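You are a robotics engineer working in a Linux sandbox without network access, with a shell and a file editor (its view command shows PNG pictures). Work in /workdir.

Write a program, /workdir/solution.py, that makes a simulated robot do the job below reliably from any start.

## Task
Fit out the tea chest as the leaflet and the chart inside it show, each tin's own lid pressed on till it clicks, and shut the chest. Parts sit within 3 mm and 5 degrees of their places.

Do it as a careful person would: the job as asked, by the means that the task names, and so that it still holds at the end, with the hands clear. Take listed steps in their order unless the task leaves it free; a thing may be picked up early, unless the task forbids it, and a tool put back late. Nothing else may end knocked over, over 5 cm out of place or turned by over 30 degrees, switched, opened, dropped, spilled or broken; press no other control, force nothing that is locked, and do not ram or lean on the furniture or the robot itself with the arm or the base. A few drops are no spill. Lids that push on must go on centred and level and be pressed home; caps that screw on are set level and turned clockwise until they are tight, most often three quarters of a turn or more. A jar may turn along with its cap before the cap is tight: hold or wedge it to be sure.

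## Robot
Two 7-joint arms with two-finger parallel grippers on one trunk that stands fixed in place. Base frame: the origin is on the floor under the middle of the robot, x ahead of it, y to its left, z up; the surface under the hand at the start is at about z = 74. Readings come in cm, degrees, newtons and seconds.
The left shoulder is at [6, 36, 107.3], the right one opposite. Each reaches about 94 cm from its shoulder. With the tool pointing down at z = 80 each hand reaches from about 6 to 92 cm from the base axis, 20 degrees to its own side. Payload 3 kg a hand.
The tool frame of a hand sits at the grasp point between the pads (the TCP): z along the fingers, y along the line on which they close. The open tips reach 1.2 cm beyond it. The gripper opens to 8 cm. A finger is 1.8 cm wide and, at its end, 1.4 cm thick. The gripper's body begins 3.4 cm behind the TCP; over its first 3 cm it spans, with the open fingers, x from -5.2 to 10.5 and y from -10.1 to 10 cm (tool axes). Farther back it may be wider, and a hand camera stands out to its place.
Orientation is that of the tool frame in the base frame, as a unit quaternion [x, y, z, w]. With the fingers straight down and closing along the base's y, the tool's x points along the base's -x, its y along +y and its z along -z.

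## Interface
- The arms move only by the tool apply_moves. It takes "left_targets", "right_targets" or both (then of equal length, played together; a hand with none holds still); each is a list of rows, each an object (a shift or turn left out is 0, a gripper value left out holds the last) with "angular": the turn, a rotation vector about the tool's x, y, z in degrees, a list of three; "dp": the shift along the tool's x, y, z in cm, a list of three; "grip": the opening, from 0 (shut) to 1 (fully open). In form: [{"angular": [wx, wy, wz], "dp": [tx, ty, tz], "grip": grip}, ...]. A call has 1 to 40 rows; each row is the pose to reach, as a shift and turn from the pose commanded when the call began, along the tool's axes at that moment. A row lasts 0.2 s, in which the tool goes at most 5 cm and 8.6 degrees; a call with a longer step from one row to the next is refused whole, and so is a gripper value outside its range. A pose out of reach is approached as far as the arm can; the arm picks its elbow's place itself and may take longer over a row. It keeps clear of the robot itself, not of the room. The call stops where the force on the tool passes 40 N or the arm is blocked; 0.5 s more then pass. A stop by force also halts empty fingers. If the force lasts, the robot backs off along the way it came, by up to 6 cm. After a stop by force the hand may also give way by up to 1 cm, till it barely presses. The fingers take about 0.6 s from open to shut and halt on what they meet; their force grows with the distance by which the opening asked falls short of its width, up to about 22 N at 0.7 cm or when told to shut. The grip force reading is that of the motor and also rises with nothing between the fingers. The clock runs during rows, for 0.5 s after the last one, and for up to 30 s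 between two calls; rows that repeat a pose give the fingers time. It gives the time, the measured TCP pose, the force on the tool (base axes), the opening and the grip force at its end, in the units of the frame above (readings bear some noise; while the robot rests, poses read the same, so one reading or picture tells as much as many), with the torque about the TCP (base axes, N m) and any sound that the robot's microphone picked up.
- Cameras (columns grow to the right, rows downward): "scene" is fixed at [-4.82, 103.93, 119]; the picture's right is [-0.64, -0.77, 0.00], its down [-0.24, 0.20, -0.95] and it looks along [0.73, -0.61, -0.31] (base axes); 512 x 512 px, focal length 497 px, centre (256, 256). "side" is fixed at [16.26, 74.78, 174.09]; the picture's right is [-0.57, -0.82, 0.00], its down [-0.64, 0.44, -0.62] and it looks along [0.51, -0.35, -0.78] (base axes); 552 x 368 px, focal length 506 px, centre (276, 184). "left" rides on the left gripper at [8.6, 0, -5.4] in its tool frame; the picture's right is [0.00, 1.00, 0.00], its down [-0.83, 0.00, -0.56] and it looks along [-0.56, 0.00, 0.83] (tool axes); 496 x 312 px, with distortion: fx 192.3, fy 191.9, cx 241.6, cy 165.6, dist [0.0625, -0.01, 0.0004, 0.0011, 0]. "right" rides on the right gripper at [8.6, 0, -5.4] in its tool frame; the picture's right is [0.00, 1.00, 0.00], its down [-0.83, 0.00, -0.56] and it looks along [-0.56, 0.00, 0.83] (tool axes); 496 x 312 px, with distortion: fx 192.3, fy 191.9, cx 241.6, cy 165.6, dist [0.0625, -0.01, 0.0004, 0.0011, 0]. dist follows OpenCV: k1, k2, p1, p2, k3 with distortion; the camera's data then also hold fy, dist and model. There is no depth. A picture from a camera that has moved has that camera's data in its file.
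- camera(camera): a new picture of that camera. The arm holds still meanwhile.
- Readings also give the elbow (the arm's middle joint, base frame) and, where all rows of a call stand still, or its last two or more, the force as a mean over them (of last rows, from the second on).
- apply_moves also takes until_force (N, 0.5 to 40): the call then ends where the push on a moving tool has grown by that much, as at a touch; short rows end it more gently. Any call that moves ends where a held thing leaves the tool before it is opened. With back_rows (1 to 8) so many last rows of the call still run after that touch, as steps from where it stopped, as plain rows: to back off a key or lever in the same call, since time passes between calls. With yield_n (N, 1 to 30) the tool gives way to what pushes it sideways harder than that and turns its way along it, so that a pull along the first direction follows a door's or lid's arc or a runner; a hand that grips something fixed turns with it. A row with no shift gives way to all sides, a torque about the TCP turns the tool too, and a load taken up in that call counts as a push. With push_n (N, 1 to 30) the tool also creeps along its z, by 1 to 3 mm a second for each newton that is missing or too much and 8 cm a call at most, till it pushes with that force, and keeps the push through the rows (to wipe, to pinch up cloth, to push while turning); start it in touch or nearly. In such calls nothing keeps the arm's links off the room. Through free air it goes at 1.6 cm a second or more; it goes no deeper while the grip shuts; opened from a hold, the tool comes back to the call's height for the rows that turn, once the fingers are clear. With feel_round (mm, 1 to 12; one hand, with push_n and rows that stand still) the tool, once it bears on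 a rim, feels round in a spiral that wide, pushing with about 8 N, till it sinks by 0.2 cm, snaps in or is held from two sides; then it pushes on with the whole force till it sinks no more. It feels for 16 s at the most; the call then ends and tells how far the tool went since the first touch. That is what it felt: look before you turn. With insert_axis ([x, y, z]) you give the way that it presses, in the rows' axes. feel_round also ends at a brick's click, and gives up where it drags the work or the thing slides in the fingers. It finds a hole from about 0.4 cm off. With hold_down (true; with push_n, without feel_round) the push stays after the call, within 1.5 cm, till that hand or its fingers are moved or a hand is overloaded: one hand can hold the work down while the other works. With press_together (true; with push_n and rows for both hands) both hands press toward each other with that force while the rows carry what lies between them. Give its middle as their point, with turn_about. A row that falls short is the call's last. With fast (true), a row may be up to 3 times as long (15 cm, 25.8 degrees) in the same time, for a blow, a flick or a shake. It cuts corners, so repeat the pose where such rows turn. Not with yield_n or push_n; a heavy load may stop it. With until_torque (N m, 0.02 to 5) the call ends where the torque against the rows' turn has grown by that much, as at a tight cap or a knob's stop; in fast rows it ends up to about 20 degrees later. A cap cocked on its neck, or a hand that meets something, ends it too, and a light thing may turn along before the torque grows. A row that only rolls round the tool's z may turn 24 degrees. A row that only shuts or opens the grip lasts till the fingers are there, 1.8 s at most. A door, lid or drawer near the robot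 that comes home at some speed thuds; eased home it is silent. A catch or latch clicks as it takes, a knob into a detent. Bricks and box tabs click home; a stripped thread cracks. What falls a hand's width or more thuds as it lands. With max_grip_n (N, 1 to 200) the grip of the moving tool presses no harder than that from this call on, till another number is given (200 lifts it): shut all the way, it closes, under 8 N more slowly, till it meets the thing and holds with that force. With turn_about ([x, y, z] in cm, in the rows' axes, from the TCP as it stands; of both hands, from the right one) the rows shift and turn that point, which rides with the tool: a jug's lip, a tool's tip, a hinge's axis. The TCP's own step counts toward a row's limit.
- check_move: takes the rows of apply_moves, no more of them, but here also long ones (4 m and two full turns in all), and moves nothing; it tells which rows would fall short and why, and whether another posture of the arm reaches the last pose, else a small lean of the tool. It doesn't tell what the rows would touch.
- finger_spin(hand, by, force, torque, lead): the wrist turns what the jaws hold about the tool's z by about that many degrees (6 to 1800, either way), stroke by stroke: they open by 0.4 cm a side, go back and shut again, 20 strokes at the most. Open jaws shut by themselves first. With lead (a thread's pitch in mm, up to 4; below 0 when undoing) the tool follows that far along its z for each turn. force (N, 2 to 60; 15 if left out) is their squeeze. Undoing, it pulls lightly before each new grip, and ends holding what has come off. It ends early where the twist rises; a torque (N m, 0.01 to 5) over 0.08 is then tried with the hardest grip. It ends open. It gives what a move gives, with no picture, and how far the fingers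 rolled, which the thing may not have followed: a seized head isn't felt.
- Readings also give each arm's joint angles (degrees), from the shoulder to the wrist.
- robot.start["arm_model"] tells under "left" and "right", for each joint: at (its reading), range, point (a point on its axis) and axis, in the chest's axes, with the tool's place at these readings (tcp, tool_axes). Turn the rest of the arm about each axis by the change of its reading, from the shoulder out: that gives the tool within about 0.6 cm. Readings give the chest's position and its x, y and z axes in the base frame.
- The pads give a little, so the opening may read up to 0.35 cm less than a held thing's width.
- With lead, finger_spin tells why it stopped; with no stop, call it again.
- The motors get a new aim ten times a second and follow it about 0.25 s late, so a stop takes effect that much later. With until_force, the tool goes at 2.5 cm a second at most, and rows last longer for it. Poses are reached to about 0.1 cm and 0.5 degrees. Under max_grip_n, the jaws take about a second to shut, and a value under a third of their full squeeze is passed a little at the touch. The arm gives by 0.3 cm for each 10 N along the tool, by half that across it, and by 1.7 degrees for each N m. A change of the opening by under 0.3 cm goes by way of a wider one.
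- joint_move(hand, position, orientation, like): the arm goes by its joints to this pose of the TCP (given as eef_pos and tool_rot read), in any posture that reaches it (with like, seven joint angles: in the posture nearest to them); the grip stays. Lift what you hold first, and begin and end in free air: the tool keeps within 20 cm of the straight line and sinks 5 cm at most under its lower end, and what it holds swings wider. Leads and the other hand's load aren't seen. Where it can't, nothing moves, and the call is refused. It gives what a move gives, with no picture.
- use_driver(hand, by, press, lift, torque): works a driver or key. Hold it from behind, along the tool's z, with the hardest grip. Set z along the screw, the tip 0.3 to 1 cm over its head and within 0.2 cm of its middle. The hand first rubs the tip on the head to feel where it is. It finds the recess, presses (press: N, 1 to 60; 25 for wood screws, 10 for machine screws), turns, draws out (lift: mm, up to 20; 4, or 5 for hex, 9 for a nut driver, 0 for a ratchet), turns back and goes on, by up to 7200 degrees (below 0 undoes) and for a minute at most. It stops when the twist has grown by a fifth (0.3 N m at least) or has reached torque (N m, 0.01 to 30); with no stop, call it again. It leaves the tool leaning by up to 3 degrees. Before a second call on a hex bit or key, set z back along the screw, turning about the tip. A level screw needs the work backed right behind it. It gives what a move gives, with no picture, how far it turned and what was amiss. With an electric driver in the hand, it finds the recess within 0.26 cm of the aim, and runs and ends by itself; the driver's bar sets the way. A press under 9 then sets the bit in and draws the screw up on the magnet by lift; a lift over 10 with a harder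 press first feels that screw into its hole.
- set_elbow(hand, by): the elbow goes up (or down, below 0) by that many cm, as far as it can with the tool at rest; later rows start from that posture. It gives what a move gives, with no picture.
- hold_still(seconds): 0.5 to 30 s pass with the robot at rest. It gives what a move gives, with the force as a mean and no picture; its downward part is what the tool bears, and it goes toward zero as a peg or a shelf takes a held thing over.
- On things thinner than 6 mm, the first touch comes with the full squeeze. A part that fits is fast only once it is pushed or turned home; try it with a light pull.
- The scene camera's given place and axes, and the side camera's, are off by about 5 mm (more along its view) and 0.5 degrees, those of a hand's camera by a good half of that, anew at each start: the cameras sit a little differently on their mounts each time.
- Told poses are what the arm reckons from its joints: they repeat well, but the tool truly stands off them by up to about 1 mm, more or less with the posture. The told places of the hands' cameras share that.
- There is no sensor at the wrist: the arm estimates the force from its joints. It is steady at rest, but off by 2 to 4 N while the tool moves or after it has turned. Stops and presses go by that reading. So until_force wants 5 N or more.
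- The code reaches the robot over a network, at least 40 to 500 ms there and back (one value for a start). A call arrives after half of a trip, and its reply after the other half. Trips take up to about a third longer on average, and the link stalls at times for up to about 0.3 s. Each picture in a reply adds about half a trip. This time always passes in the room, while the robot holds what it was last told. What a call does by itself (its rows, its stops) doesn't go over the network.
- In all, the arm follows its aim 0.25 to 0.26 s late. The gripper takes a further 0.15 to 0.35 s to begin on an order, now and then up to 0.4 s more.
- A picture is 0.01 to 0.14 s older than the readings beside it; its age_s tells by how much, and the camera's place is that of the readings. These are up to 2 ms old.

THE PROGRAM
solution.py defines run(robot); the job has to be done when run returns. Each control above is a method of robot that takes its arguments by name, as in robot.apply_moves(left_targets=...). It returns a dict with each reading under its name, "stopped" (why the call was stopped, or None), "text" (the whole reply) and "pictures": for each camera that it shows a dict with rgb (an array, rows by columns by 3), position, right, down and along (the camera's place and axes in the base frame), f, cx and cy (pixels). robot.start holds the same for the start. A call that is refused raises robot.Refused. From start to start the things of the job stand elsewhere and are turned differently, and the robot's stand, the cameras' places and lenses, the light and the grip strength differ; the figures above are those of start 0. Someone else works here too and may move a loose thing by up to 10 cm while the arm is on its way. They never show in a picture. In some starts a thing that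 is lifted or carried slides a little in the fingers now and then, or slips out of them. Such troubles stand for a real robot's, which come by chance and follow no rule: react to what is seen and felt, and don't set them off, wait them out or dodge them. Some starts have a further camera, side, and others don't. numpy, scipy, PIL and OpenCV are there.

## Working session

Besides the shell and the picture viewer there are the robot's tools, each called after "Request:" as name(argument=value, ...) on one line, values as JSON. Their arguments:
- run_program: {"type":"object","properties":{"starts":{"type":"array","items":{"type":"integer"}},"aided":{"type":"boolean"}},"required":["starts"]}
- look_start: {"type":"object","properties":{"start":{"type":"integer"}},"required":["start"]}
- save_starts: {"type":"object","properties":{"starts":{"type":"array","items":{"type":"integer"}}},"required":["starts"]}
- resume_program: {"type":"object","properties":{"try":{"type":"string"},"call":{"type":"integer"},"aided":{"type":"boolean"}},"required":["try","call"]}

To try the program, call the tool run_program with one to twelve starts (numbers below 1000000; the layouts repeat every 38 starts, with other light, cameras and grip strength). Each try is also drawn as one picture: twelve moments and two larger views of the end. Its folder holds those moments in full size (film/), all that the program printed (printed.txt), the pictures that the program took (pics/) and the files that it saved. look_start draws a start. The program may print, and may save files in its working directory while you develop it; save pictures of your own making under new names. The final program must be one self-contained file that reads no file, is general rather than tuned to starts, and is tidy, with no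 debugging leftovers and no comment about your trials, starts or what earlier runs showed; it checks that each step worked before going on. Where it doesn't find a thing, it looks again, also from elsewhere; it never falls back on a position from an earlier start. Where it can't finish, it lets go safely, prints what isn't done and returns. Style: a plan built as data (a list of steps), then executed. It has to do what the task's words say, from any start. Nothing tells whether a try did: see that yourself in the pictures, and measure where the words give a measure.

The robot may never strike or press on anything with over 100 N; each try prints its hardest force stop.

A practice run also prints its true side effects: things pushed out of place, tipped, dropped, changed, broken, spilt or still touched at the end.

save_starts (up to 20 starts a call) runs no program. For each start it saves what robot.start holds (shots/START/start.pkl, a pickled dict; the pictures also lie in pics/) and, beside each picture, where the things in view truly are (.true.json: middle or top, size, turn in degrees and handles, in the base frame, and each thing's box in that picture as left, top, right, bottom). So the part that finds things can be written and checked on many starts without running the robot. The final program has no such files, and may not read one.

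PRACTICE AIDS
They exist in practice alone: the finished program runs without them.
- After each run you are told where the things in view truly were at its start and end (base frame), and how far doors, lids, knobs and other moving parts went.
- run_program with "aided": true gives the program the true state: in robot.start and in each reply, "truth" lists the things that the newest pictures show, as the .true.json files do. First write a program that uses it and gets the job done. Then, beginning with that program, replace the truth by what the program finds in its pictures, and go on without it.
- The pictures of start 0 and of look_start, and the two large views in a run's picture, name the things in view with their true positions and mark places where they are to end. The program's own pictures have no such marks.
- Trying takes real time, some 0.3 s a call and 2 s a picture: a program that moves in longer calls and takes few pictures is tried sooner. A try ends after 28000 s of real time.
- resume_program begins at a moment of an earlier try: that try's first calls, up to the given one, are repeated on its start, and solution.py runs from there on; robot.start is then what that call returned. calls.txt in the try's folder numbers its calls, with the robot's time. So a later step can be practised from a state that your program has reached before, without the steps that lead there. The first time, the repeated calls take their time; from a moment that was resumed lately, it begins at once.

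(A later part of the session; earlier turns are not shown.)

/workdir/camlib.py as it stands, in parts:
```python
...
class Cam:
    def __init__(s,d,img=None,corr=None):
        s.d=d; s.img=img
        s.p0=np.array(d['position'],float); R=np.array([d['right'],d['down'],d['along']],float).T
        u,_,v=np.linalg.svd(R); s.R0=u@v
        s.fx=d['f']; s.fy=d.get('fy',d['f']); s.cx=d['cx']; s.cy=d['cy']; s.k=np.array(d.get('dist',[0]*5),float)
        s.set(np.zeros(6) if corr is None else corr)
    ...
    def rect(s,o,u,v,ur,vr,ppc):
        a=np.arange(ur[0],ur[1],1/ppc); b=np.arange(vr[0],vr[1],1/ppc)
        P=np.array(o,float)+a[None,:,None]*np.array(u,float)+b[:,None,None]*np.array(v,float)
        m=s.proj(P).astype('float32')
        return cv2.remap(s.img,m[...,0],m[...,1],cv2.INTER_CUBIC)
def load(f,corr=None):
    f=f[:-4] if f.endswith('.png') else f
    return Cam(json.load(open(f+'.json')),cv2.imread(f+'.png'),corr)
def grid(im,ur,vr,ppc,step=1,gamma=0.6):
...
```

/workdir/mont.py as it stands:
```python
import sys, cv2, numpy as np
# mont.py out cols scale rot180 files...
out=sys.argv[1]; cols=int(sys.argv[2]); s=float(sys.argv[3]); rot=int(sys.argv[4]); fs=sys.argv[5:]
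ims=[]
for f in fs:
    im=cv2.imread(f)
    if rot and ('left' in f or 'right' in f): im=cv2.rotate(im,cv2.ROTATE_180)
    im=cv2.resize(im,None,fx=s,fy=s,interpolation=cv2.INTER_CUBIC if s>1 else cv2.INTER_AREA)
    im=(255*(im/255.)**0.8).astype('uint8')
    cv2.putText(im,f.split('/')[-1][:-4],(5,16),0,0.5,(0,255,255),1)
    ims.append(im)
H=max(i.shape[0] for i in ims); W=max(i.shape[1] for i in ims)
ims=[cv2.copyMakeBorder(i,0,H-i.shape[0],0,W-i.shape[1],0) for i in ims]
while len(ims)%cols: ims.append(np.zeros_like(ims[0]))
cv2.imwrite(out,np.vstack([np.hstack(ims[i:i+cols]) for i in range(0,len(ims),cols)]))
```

View /workdir/tmp/a.png

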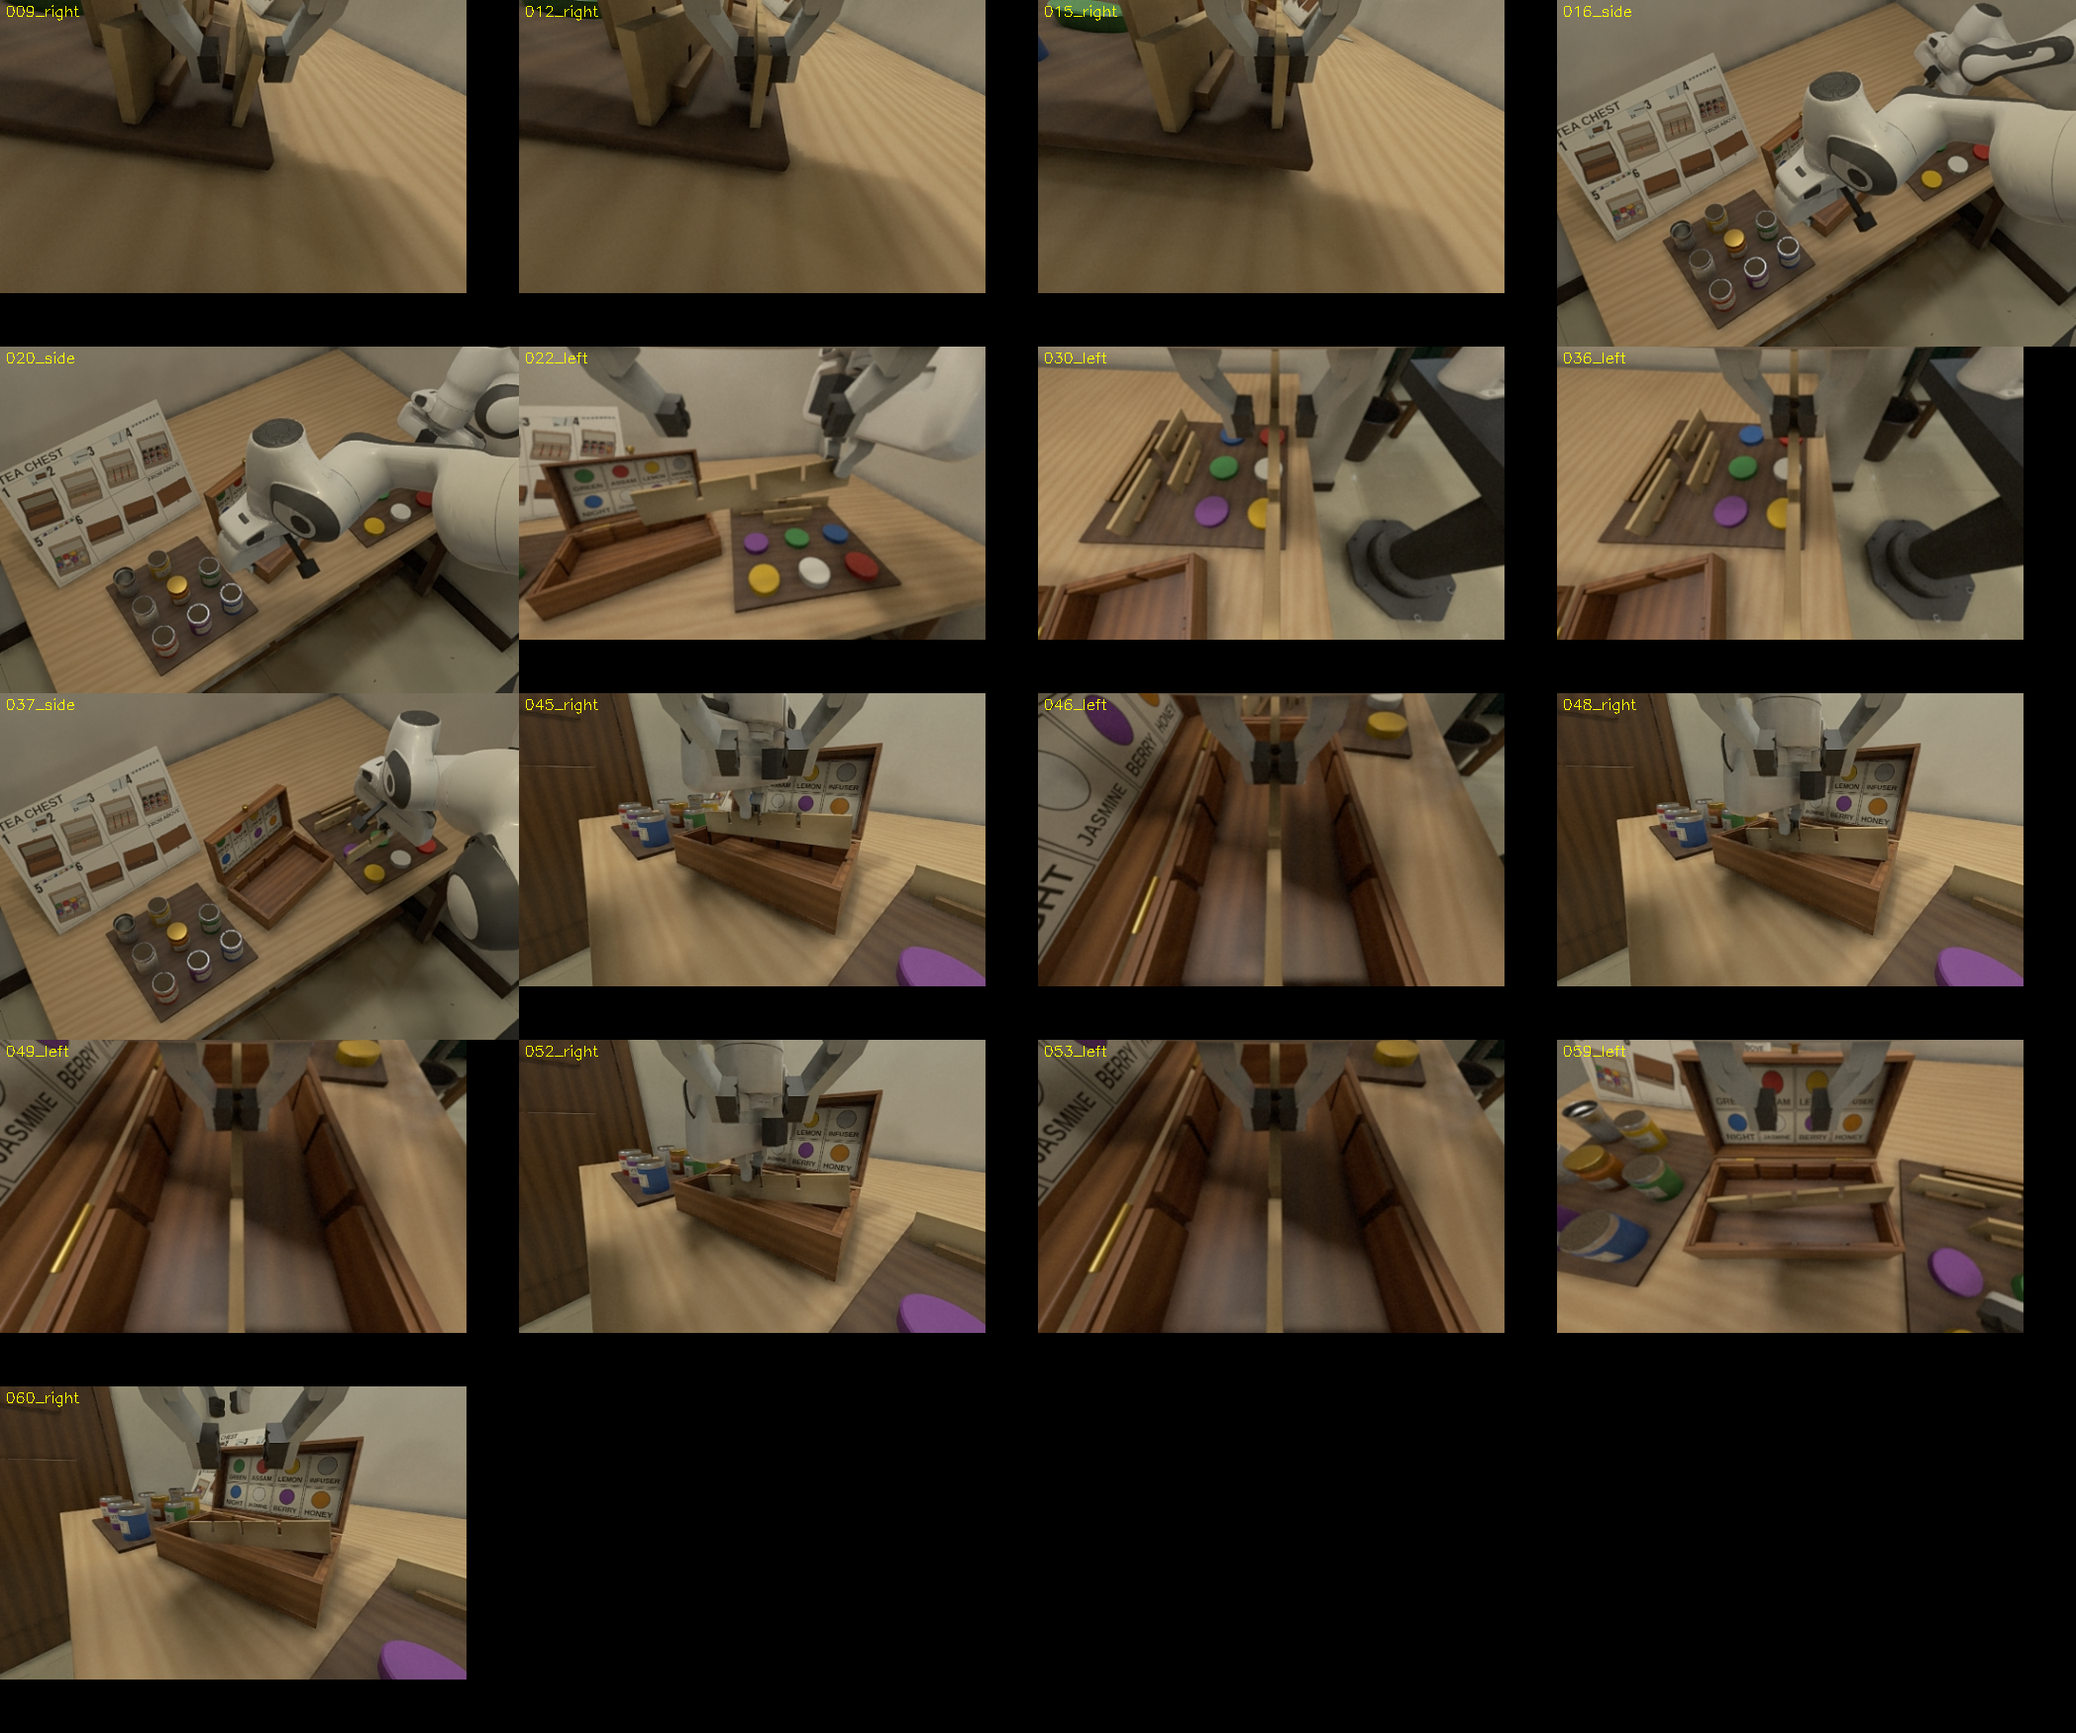

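```bash
cd /workdir; cat > meas2.py <<'EOF'
from camlib import *
cr=np.array([0.262,-0.337,-0.085,-0.115,-0.056,0.205,0.136,-0.367,0.001])
cl=np.array([-0.169,0.267,-0.684,0.329,-0.034,0.15,-0.555,-0.081,0.])
cam=load('runs/003_start0/pics/000_right',cr); ur=(-25,45); vr=(-125,-45)
a=grid(cam.rect([0,0,74],[0,-1,0],[-1,0,0],ur,vr,12),ur,vr,12,5)
ur=(-17,25); vr=(-97,-49)
b=grid(cam.rect([0,0,74.9],[0,-1,0],[-1,0,0],ur,vr,20),ur,vr,20,2)
cv2.imwrite('tmp/a.png',np.hstack([a,b]))
EOF
python3 meas2.py; ls runs/006_start0/film; python3 mont.py tmp/b.png 2 1.5 0 shots/1/pics/000_side.png shots/15/pics/000_side.png
```

```text
00_0s.png
01_7s.png
02_14s.png
03_19s.png
04_24s.png
05_32s.png
06_44s.png
07_50s.png
08_55s.png
09_61s.png
10_70s.png
11_71s.png
```

View /workdir/tmp/a.png

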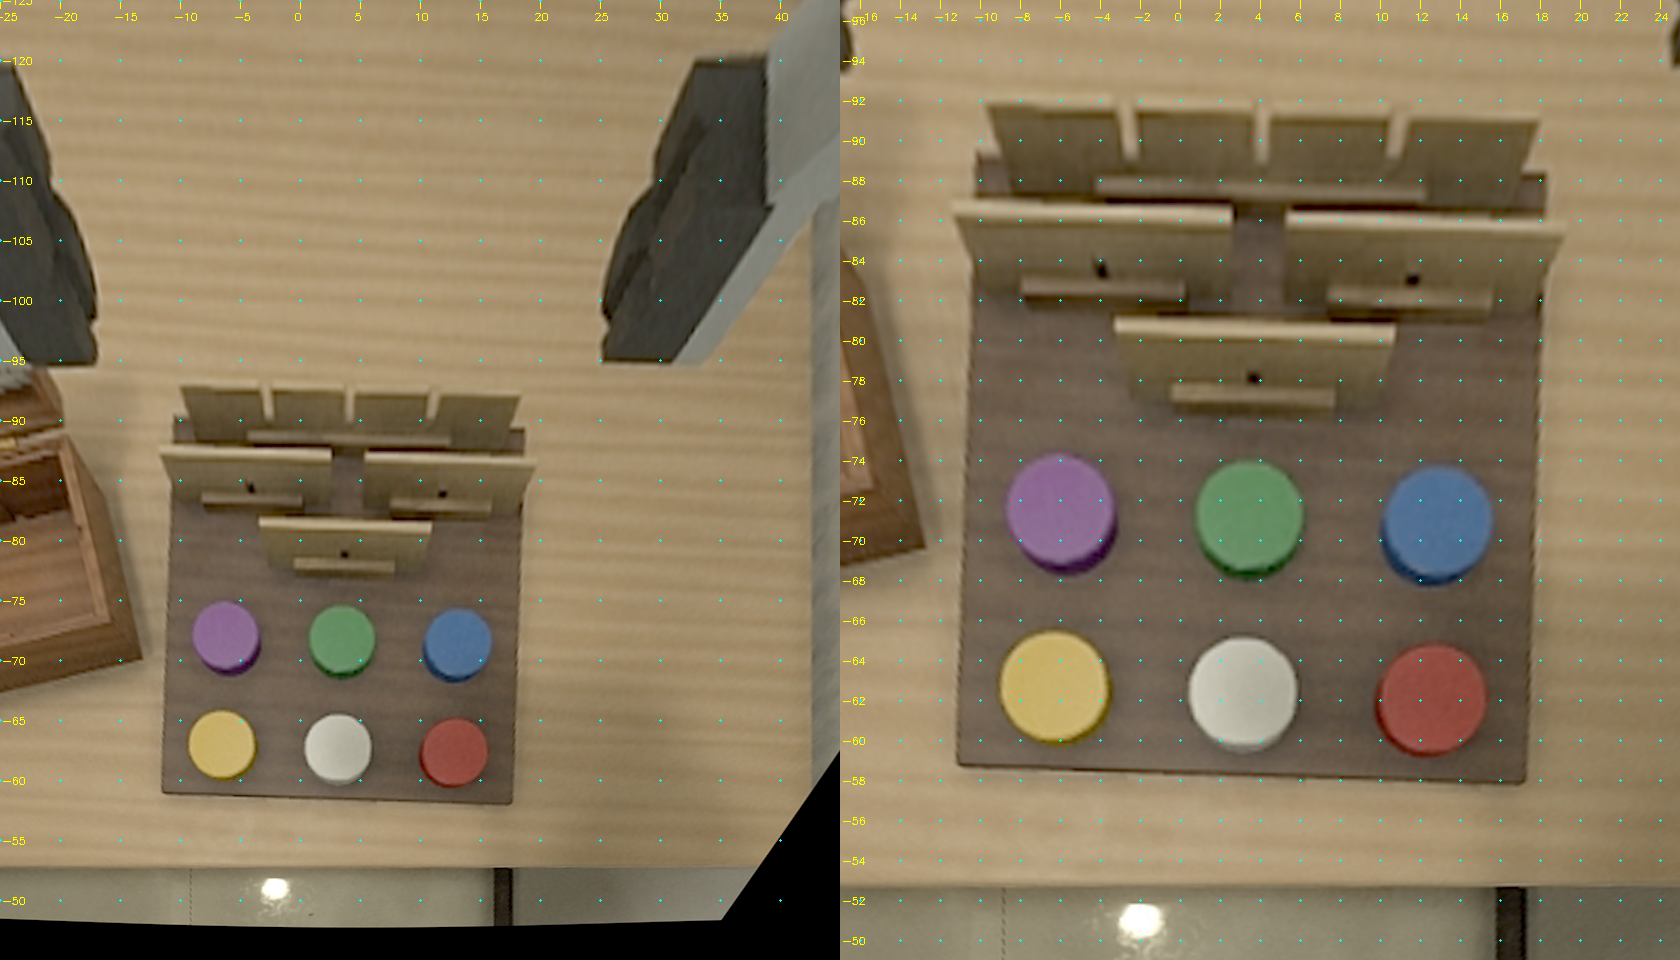

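View /workdir/tmp/b.png

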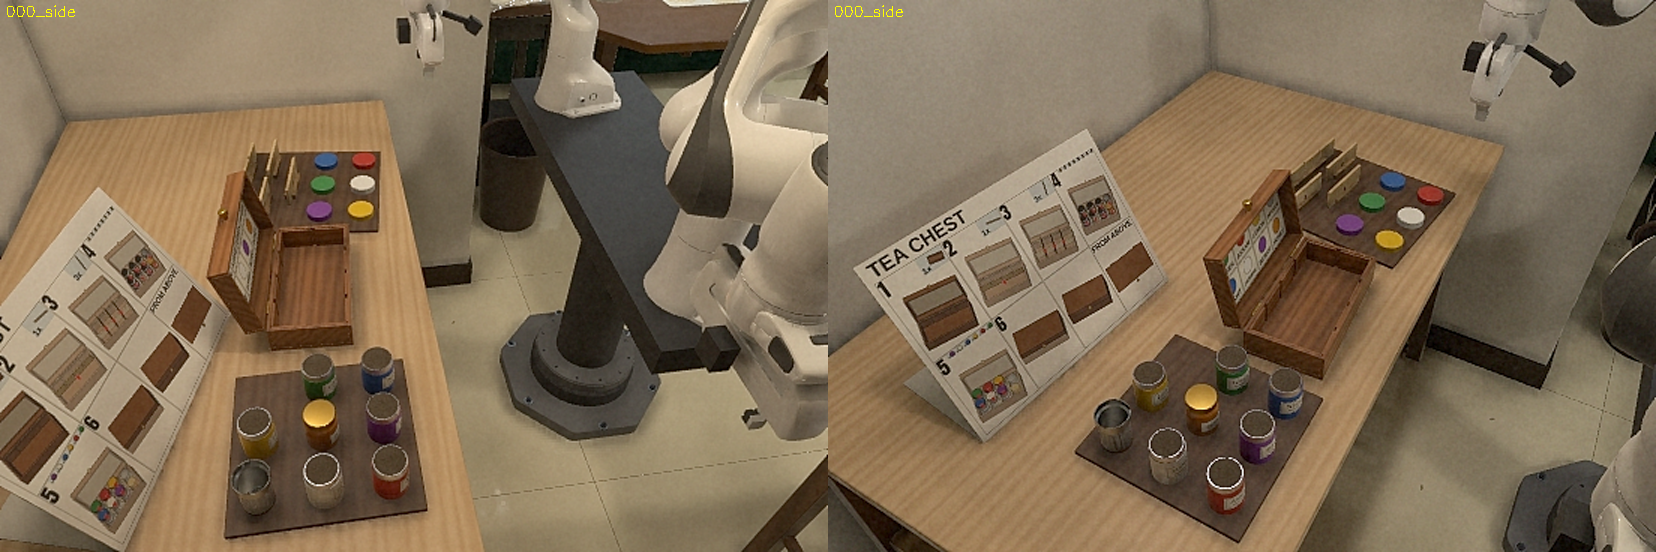

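```bash
cd /workdir; mkdir -p src; cat > src/p1_core.py <<'EOF'
from dataclasses import dataclass, field

import cv2
import numpy as np
from scipy.optimize import least_squares, linear_sum_assignment
from scipy.spatial.transform import Rotation

X, Y, Z = np.eye(3)


# ------------------------------------------------------------------ geometry

def unit(v):
    v = np.asarray(v, float)
    return v / np.linalg.norm(v, axis=-1, keepdims=True)


def turn(axis, degrees):
    return Rotation.from_rotvec(unit(axis) * np.radians(degrees)).as_matrix()


def wrap(degrees, period=360.0):
    return (degrees + period / 2) % period - period / 2


class Pose:
    """A rigid frame: origin p and axes R."""

    def __init__(self, p=(0, 0, 0), R=np.eye(3)):
        self.p, self.R = np.array(p, float), R

    @staticmethod
    def flat(x, y, z, yaw=0.0):
        return Pose((x, y, z), turn(Z, yaw))

    def __call__(self, points):
        return np.asarray(points, float) @ self.R.T + self.p

    def __mul__(self, other):
        return Pose(self(other.p), self.R @ other.R)

    def inverse(self):
        return Pose(-self.R.T @ self.p, self.R.T)

    def moved(self, shift):
        return Pose(self.p + shift, self.R)

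    def nudged(self, step):
        """Shifted (cm) and turned (degrees) along and about its own axes."""
        return self * Pose(step[:3], Rotation.from_rotvec(step[3:], degrees=True).as_matrix())

    def spin(self):
        return Rotation.from_matrix(self.R).as_rotvec(degrees=True)

    @property
    def yaw(self):
        return np.degrees(np.arctan2(self.R[1, 0], self.R[0, 0]))

    @property
    def tilt(self):
        return np.degrees(np.arccos(np.clip(self.R[2, 2], -1, 1)))


def tool(point, yaw=0.0, pitch=0.0):
    """Fingers down and camera towards the robot, then turned by yaw.
    A positive pitch points the fingers away from the camera's side."""
    return Pose(point, turn(Z, yaw) @ np.diag([-1.0, 1.0, -1.0]) @ turn(Y, -pitch))


def corners(low, high):
    return np.array([[x, y, z] for x in (low[0], high[0]) for y in (low[1], high[1])
                     for z in (low[2], high[2])], float)


# ------------------------------------------------------------------- pictures

class View:
    """A hand camera's picture with its lens and the state of the hand."""

    def __init__(self, picture, hand):
        self.hand, self.tool, self.opening = hand, hand.pose, hand.opening
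        self.rgb = np.asarray(picture["rgb"], np.float32)
        self.smooth = cv2.GaussianBlur(self.rgb, (0, 0), 0.7)
        u, _, v = np.linalg.svd(np.array([picture[k] for k in ("right", "down", "along")], float).T)
        self.told = Pose(picture["position"], u @ v)
        self.focal = np.array([picture["f"], picture.get("fy", picture["f"])])
        self.centre = np.array([picture["cx"], picture["cy"]]) - 0.5
        self.dist = np.array(picture.get("dist", np.zeros(5)), float)
        self.free = self.without_fingers()

    @property
    def camera(self):
        return self.told * self.hand.mount

    def project(self, points):
        q = self.camera.inverse()(points)
        depth = np.maximum(q[..., 2], 0.05)
        x, y = np.clip(q[..., 0] / depth, -1.8, 1.8), np.clip(q[..., 1] / depth, -1.8, 1.8)
        k1, k2, p1, p2, k3 = self.dist
        r2 = x * x + y * y
        gain = 1 + r2 * (k1 + r2 * (k2 + r2 * k3))
        bent = np.stack([x * gain + 2 * p1 * x * y + p2 * (r2 + 2 * x * x),
                         y * gain + p1 * (r2 + 2 * y * y) + 2 * p2 * x * y], -1)
        return bent * self.focal + self.centre

    def without_fingers(self):
        mask = np.ones(self.rgb.shape[:2], np.uint8)
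        for side in (-1, 1):
            for low, high in (((-1, -0.1, -0.8), (1, 1.5, 1.3)), ((-1.1, 0.6, -1.7), (1.1, 2.2, -0.5)),
                              ((-1.2, 1.0, -3.4), (1.2, 2.8, -1.5))):
                box = (corners(low, high) + Y * self.opening / 2) * (1, side, 1)
                pixels = np.round(self.project(self.tool(box))).astype(np.int32)
                cv2.fillConvexPoly(mask, cv2.convexHull(pixels), 0)
        mask[[0, -1]], mask[:, [0, -1]] = 0, 0
        return cv2.erode(mask, np.ones((5, 5), np.uint8))

    def sample(self, image, pixels):
        """Values of an image of this view at an array of pixels; zero outside."""
        flat = pixels.reshape(-1, 2).astype(np.float32)
        padded = np.concatenate([flat, np.zeros((-len(flat) % 1024, 2), np.float32)])
        values = cv2.remap(image, padded.reshape(-1, 1024, 2), None, cv2.INTER_LINEAR)
        return values.reshape(len(padded), -1)[:len(flat)].reshape(pixels.shape[:-1] + image.shape[2:])

    def sees(self, points):
        return self.sample(self.free, self.project(points)) > 0

    def colours(self, points):
        """The colours at those of the points that are in view."""
        return self.sample(self.smooth, self.project(points))[self.sees(points)]


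# ------------------------------------------------ fitting outlines to pictures

def line(start, end, bright, signed=True, step=0.4):
    """Edge samples, one a row: place, tangent, way to the brighter side, whether that is known."""
    start, end = np.asarray(start, float), np.asarray(end, float)
    n = max(2, int(np.linalg.norm(end - start) / step))
    places = start + np.outer((np.arange(n) + 0.5) / n, end - start)
    return np.hstack([places, np.tile([*unit(end - start), *bright, signed], (n, 1))])


def ring(centre, radius, outward, signed=True, n=40):
    """Samples of a level circle; outward is 1 where it is brighter outside, -1 where inside."""
    a = np.arange(n) * 2 * np.pi / n
    out = np.stack([np.cos(a), np.sin(a), 0 * a], 1)
    return np.hstack([centre + radius * out, np.cross(Z, out), outward * out, np.full((n, 1), signed)])


def placed(edges, pose):
    return np.hstack([pose(edges[:, :3]), edges[:, 3:6] @ pose.R.T, edges[:, 6:9] @ pose.R.T, edges[:, 9:]])


def box_edges(low, high, eye):
    """Yields start, end and the two faces' normals, each with whether it faces the eye."""
    bounds = np.array([low, high], float)
    for along in range(3):
        i, j = (k for k in range(3) if k != along)
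        for a in (0, 1):
            for b in (0, 1):
                ends = bounds.copy()
                ends[:, i], ends[:, j] = bounds[a, i], bounds[b, j]
                normals = np.eye(3)[i] * (2 * a - 1), np.eye(3)[j] * (2 * b - 1)
                yield ends[0], ends[1], [(n, n @ unit(eye - ends.mean(0))) for n in normals]


@dataclass
class Fit:
    pose: Pose
    support: float      # share of the samples in view that lie on an edge
    count: int          # number of those that do


def match(view, edges, span, image):
    """Looks across each sample, up to span pixels, for the edge in the image.
    Gives the samples in view, the pixels found, the way across, and whether an edge is there."""
    edges = edges[view.sees(edges[:, :3])]
    if not len(edges):
        return edges, np.zeros((0, 2)), np.zeros((0, 2)), np.zeros(0, bool)
    at = view.project(edges[:, :3])
    along = unit(view.project(edges[:, :3] + 0.02 * edges[:, 3:6]) - at + 1e-9)
    across = along[:, ::-1] * (1, -1)
    brighter = view.project(edges[:, :3] + 0.02 * edges[:, 6:9]) - at
    across *= np.where(np.sum(across * brighter, 1) < 0, -1, 1)[:, None]
    steps = np.arange(-span - 1.5, span + 1.6, 0.5)
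    grid = (at[:, None, None] + steps[:, None, None] * across[:, None, None]
            + np.array([-1.0, 0, 1])[:, None] * along[:, None, None])
    profile = view.sample(image, grid).mean(2).reshape(len(at), len(steps), -1)
    slope, steps = (profile[:, 4:] - profile[:, :-4]) / 2, steps[2:-2]
    strength = np.where(edges[:, 9:] > 0, slope.mean(2), np.sqrt((slope ** 2).mean(2)))
    left, mid, right = strength[:, :-2], strength[:, 1:-1], strength[:, 2:]
    peaks = np.where((mid >= left) & (mid > right), mid, 0)
    best = np.argmax(peaks / (1 + (steps[1:-1] / span) ** 2), 1)
    row = np.arange(len(at)), best
    shift = 0.25 * (right[row] - left[row]) / np.maximum(2 * mid[row] - left[row] - right[row], 1e-6)
    found = at + (steps[1:-1][best] + np.clip(shift, -0.5, 0.5))[:, None] * across
    return edges, found, across, (peaks[row] > MIN_EDGE) & (view.sample(view.free, found) > 0)


MIN_EDGE = 1.6


def fit(views, outline, pose, sigma, spans=(5, 3, 2, 2), image=lambda view: view.smooth, calibrate=False):
    """Moves pose until outline(eye) lies on the edges in the views. sigma tells how far the pose
    may be off along and about its axes. With calibrate, the camera's mount is fitted along."""
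    hand, sigma = views[0].hand, np.array([*sigma, *(MOUNT_SIGMA if calibrate else [0] * 6)], float)
    free, first, mount = sigma > 0, pose, hand.mount
    images, x = [image(view) for view in views], np.zeros(np.count_nonzero(sigma))

    def apply(x):
        step = np.zeros(12)
        step[free] = x * sigma[free]
        hand.mount = mount.nudged(step[6:])
        return first.nudged(step[:6])

    def misses(x):
        now = apply(x)
        return np.concatenate([np.sum((view.project(now(places)) - found) * across, 1)
                               for view, places, found, across in pairs])

    for span in spans:
        pairs, seen, back = [], 0, pose.inverse()
        for view, values in zip(views, images):
            edges, found, across, ok = match(view, placed(outline(back(view.camera.p)), pose), span, values)
            pairs.append((view, back(edges[ok, :3]), found[ok], across[ok]))
            seen += len(edges)
        for _ in range(4):
            miss = misses(x)
            slopes = np.stack([misses(x + 1e-3 * e) - miss for e in np.eye(len(x))], 1) / 1e-3
            weighted = slopes.T / (1 + (miss / (0.22 * span)) ** 2) ** 2
            x = x - np.linalg.solve(weighted @ slopes + np.eye(len(x)), weighted @ miss + x)
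        pose = apply(x)
    count = np.count_nonzero(np.abs(misses(x)) < 1.0)
    return Fit(pose, count / max(seen, 1), count)


MOUNT_SIGMA = (0.5, 0.5, 0.7, 0.5, 0.5, 0.5)
EOF
cat > dev.py <<'EOF'
import json, glob, cv2, numpy as np, os, sys
from scipy.spatial.transform import Rotation
def build(parts=None):
    fs=parts or sorted(glob.glob('/workdir/src/p*.py'))
    return '\n\n'.join(open(f).read() for f in fs)
exec(build())
CAM=Pose((8.6,0,-5.4),np.array([[0,1,0],[-.8277,0,-.5612],[-.5612,0,.8277]]).T)
u,_,v=np.linalg.svd(CAM.R); CAM.R=u@v
class FakeHand:
    def __init__(s,m=None): s.mount=Pose().nudged(np.zeros(6) if m is None else np.array(m,float)); s.opening=8.
def load(f,hand,opening=8.):
    f=f[:-4] if f.endswith('.png') else f
    d=json.load(open(f+'.json')); d['rgb']=cv2.imread(f+'.png')[...,::-1]
    u,_,v=np.linalg.svd(np.array([d[k] for k in ("right","down","along")],float).T)
    hand.pose=Pose(d['position'],u@v)*CAM.inverse(); hand.opening=opening
    w=View(d,hand); w.name=f; return w
def draw(view,edges=None,s=3,span=None,image=None,pts=None,gamma=0.7,mask=False):
    im=cv2.resize(view.rgb[...,::-1],None,fx=s,fy=s,interpolation=cv2.INTER_CUBIC).clip(0,255)
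    im=(255*(im/255.)**gamma).astype('uint8').copy()
    if mask: im[cv2.resize(view.free,None,fx=s,fy=s,interpolation=cv2.INTER_NEAREST)==0,2]=200
    def dot(p,c): cv2.circle(im,tuple(int(round(16*((a+.5)*s-.5))) for a in p),14,c,-1,cv2.LINE_AA,4)
    if edges is not None and len(edges):
        if span:
            e,found,ac,ok=match(view,edges,span,view.smooth if image is None else image)
            at=view.project(e[:,:3])
            for p,q,k in zip(at,found,ok): dot(p,(0,255,0) if k and np.linalg.norm(p-q)<1 else (0,0,255))
        else:
            for p in view.project(edges[:,:3]): dot(p,(0,255,0))
    if pts is not None:
        for p in view.project(np.array(pts)).reshape(-1,2): dot(p,(255,255,0))
    im=cv2.rotate(im,cv2.ROTATE_180)
    cv2.putText(im,view.name.split('/')[-1],(5,16),0,0.5,(0,255,255),1)
    return im
def sheet(ims,cols,out='tmp/a.png'):
    ims=list(ims)
    H=max(i.shape[0] for i in ims); W=max(i.shape[1] for i in ims)
    ims=[cv2.copyMakeBorder(i,0,H-i.shape[0],0,W-i.shape[1],0) for i in ims]
    while len(ims)%cols: ims.append(np.zeros_like(ims[0]))
    cv2.imwrite(out,np.vstack([np.hstack(ims[i:i+cols]) for i in range(0,len(ims),cols)]))
def rect(view,o,u,v,ur,vr,ppc,step=1):
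    import camlib
    a=np.arange(ur[0],ur[1],1/ppc); b=np.arange(vr[0],vr[1],1/ppc)
    P=np.array(o,float)+a[None,:,None]*np.array(u,float)+b[:,None,None]*np.array(v,float)
    m=view.project(P).astype('float32')
    return camlib.grid(cv2.remap(view.rgb[...,::-1].copy(),m,None,cv2.INTER_CUBIC).clip(0,255).astype('uint8'),ur,vr,ppc,step)
EOF
cat > meas3.py <<'EOF'
from dev import *
h=FakeHand([-0.169,0.267,-0.684,0.329,0.13,0.15])
C=Pose.flat(73.9,27.45,74,13)
lid=C*Pose((7.05,0,5.5),turn(Y,103))
ims=[]
for n in ('005_start0/pics/019','005_start0/pics/034','003_start0/pics/018'):
    v=load('runs/'+n+'_left',h)
    ims.append(rect(v,lid([0,0,2.6]),-lid.R[:,1],lid.R[:,0],(-15,15),(-19,1),28))
v=load('runs/005_start0/pics/019_left',h); ims.append(draw(v,mask=True,s=1.7))
sheet(ims,2)
EOF
python3 meas3.py
```

```text
(no output)
```

View /workdir/tmp/a.png

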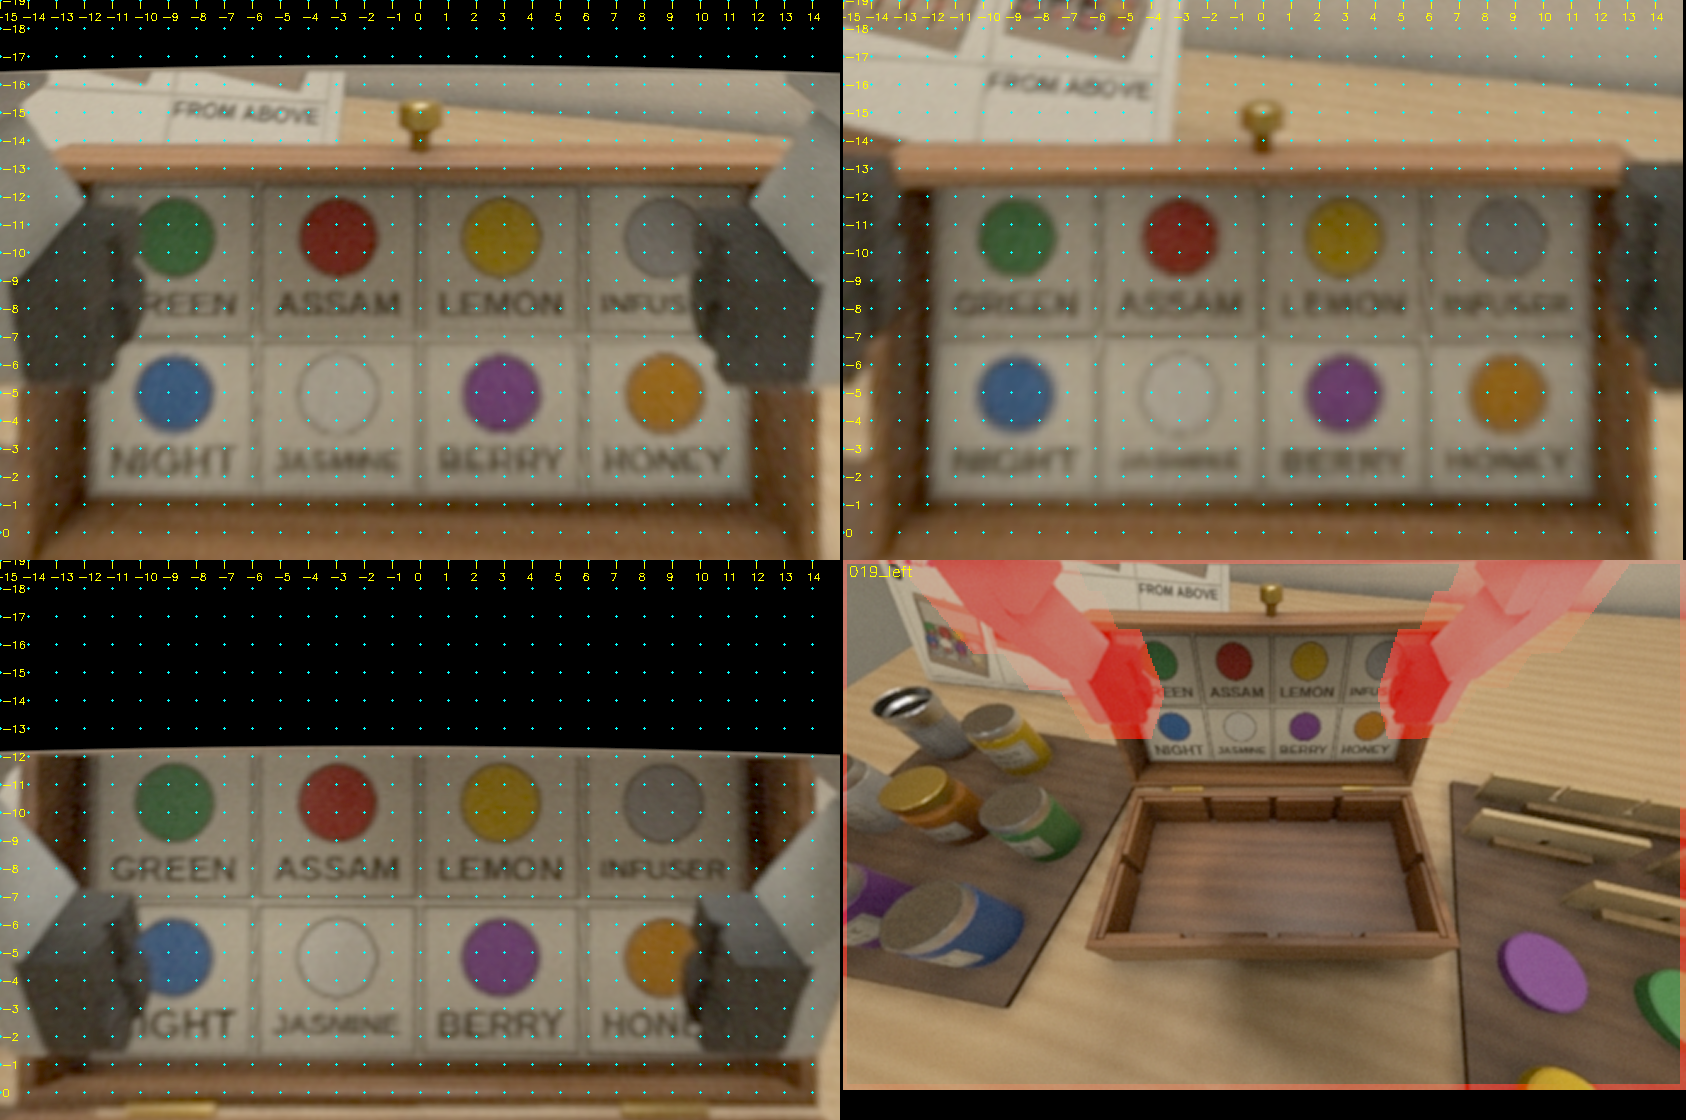

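```bash
cd /workdir; cat > meas4.py <<'EOF'
from dev import *
h=FakeHand([-0.169,0.267,-0.684,0.329,0.13,0.15])
fs=sorted(glob.glob('runs/005_start0/pics/*_left.png'))[1:]+['runs/003_start0/pics/%03d_left'%i for i in (13,16,18)]+['runs/004_start0/pics/%03d_left'%i for i in (12,15)]
V=[load(f,h) for f in fs]
D=dict(x=73.9,y=27.45,z=74.,yaw=13.,hl=13.02,hw=6.82,foot=0.3,ang=103.,pz=2.5,r0=4.9,r1=10.45,pitch=5.8,rad=1.42,cw=11.6,cb=1.3,m0=-.169,m1=.267,m2=-.684,m3=.329,m4=.13,m5=.15,il=12.03,iw=5.83,lt=4.9,gw=0.8,gp=6.12,fl=0.9,ld=3.1,l0=0.25,l1=13.85)
K=list(D)
def model(D,eye):
    E=[]
    for a,b,((n1,f1),(n2,f2)) in box_edges((-D['hw'],-D['hl'],D['foot']),(D['hw'],D['hl'],5.4),eye):
        if a[0]>0 and b[0]>0 and a[1]!=b[1]: continue
        if (f1>0)!=(f2>0): E.append(line(a,b,n1+n2,step=0.77))
        elif f1>0 and n2[2]>0: E.append(line(a,b,-n1,step=0.77))
    # liner tops seen with their inner faces
    if eye[0]<5:
        for y0,y1 in ((-11.5,-6.8),(-5.4,-.7),(.7,5.4),(6.8,11.5)):
            E.append(line((D['iw'],y0,D['lt']),(D['iw'],y1,D['lt']),X,step=.77))
            if eye[2]>12 and eye[0]>-11: E.append(line((D['iw'],y0,D['fl']),(D['iw'],y1,D['fl']),-X,step=.77))
        for g in (-1,0,1):
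            for s in (-1,1):
                if (g*D['gp']-eye[1])*s<=1: E.append(line((D['iw'],g*D['gp']+s*D['gw']/2,1.5),(D['iw'],g*D['gp']+s*D['gw']/2,4.5),s*Y,step=.41))
    for s in (-1,1):
        if eye[1]*s<10:
            for x0,x1 in ((-5.2,-.7),(.7,5.2)):
                E.append(line((x0,s*D['il'],D['lt']),(x1,s*D['il'],D['lt']),s*Y,step=.77))
                if eye[2]>12 and eye[1]*s<5 and (x0>0 or eye[0]>-8): E.append(line((x0,s*D['il'],D['fl']),(x1,s*D['il'],D['fl']),-s*Y,step=.77))
    lid=Pose((7.05,0,5.45),turn(Y,D['ang']))
    if abs(eye[1])<17 and eye[0]<2:
        L=[ring((-r,(c-1.5)*D['pitch'],D['pz']),D['rad'],1,n=20) for r in (D['r0'],D['r1']) for c in range(4)]
        L.append(line((-D['cb'],-11,D['pz']),(-D['cb'],11,D['pz']),-X,step=.77))
        for s in (-1,1): 
            if eye[1]*s<11: L.append(line((-2,s*D['cw'],D['pz']),(-11,s*D['cw'],D['pz']),-s*Y,step=.77))
        E.append(placed(np.vstack(L),lid))
    e=lid.inverse()(eye)
    for a,b,((n1,f1),(n2,f2)) in box_edges((-D['l1'],-D['hl'],0.05),(-D['l0'],D['hl'],D['ld']),e):
        if a[0]>-1 and b[0]>-1 and a[1]!=b[1]: continue
        if (f1>0)!=(f2>0): E.append(placed(line(a,b,n1+n2,step=0.77),lid))
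    return placed(np.vstack(E),Pose.flat(D['x'],D['y'],D['z'],D['yaw']))
def setm(D): h.mount=Pose().nudged(np.array([D['m%d'%i] for i in range(6)]))
for span in (3,2,1.5,1.5):
    setm(D); C=Pose.flat(D['x'],D['y'],D['z'],D['yaw']); pr=[]
    for v in V:
        eye=C.inverse()(v.camera.p); E=model(D,eye); sel=np.flatnonzero(v.sees(E[:,:3]))
        e,found,ac,ok=match(v,E,span,v.smooth); pr.append((v,eye,sel[ok],found[ok],ac[ok]))
    def res(x):
        d=dict(zip(K,x)); setm(d)
        return np.concatenate([np.sum((v.project(model(d,eye)[s,:3])-f)*a,1) for v,eye,s,f,a in pr])
    r=least_squares(res,[D[k] for k in K],loss='cauchy',f_scale=0.3,max_nfev=6); D=dict(zip(K,r.x))
    print(len(r.fun),np.median(abs(r.fun)))
print({k:round(float(v),3) for k,v in D.items()})
setm(D); sheet([draw(v,model(D,eye),2,1.5) for v,eye,*_ in [pr[i] for i in (1,2,5,6,7,17)]],2)
for v,eye,*_ in pr:
    E=model(D,eye); C=Pose.flat(D['x'],D['y'],D['z'],D['yaw'])
    f=fit([v],lambda e:placed(E,C.inverse()),C,(1,1,0,0,0,2),spans=(2,1.5)); print(v.name[-25:],(f.pose.p-C.p).round(3),round(f.pose.yaw-C.yaw,2),round(f.support,2),f.count)
EOF
time python3 meas4.py
```

```text
Traceback (most recent call last):
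  File "/workdir/meas4.py", line 47, in <module>
    r=least_squares(res,[D[k] for k in K],loss='cauchy',f_scale=0.3,max_nfev=6); D=dict(zip(K,r.x))
  File "/workdir/meas4.py", line 46, in res
    return np.concatenate([np.sum((v.project(model(d,eye)[s,:3])-f)*a,1) for v,eye,s,f,a in pr])
                                             ~~~~~~~~~~~~^^^^^^
IndexError: index 451 is out of bounds for axis 0 with size 451

real	0m1.928s
user	0m1.891s
sys	0m0.139s
```

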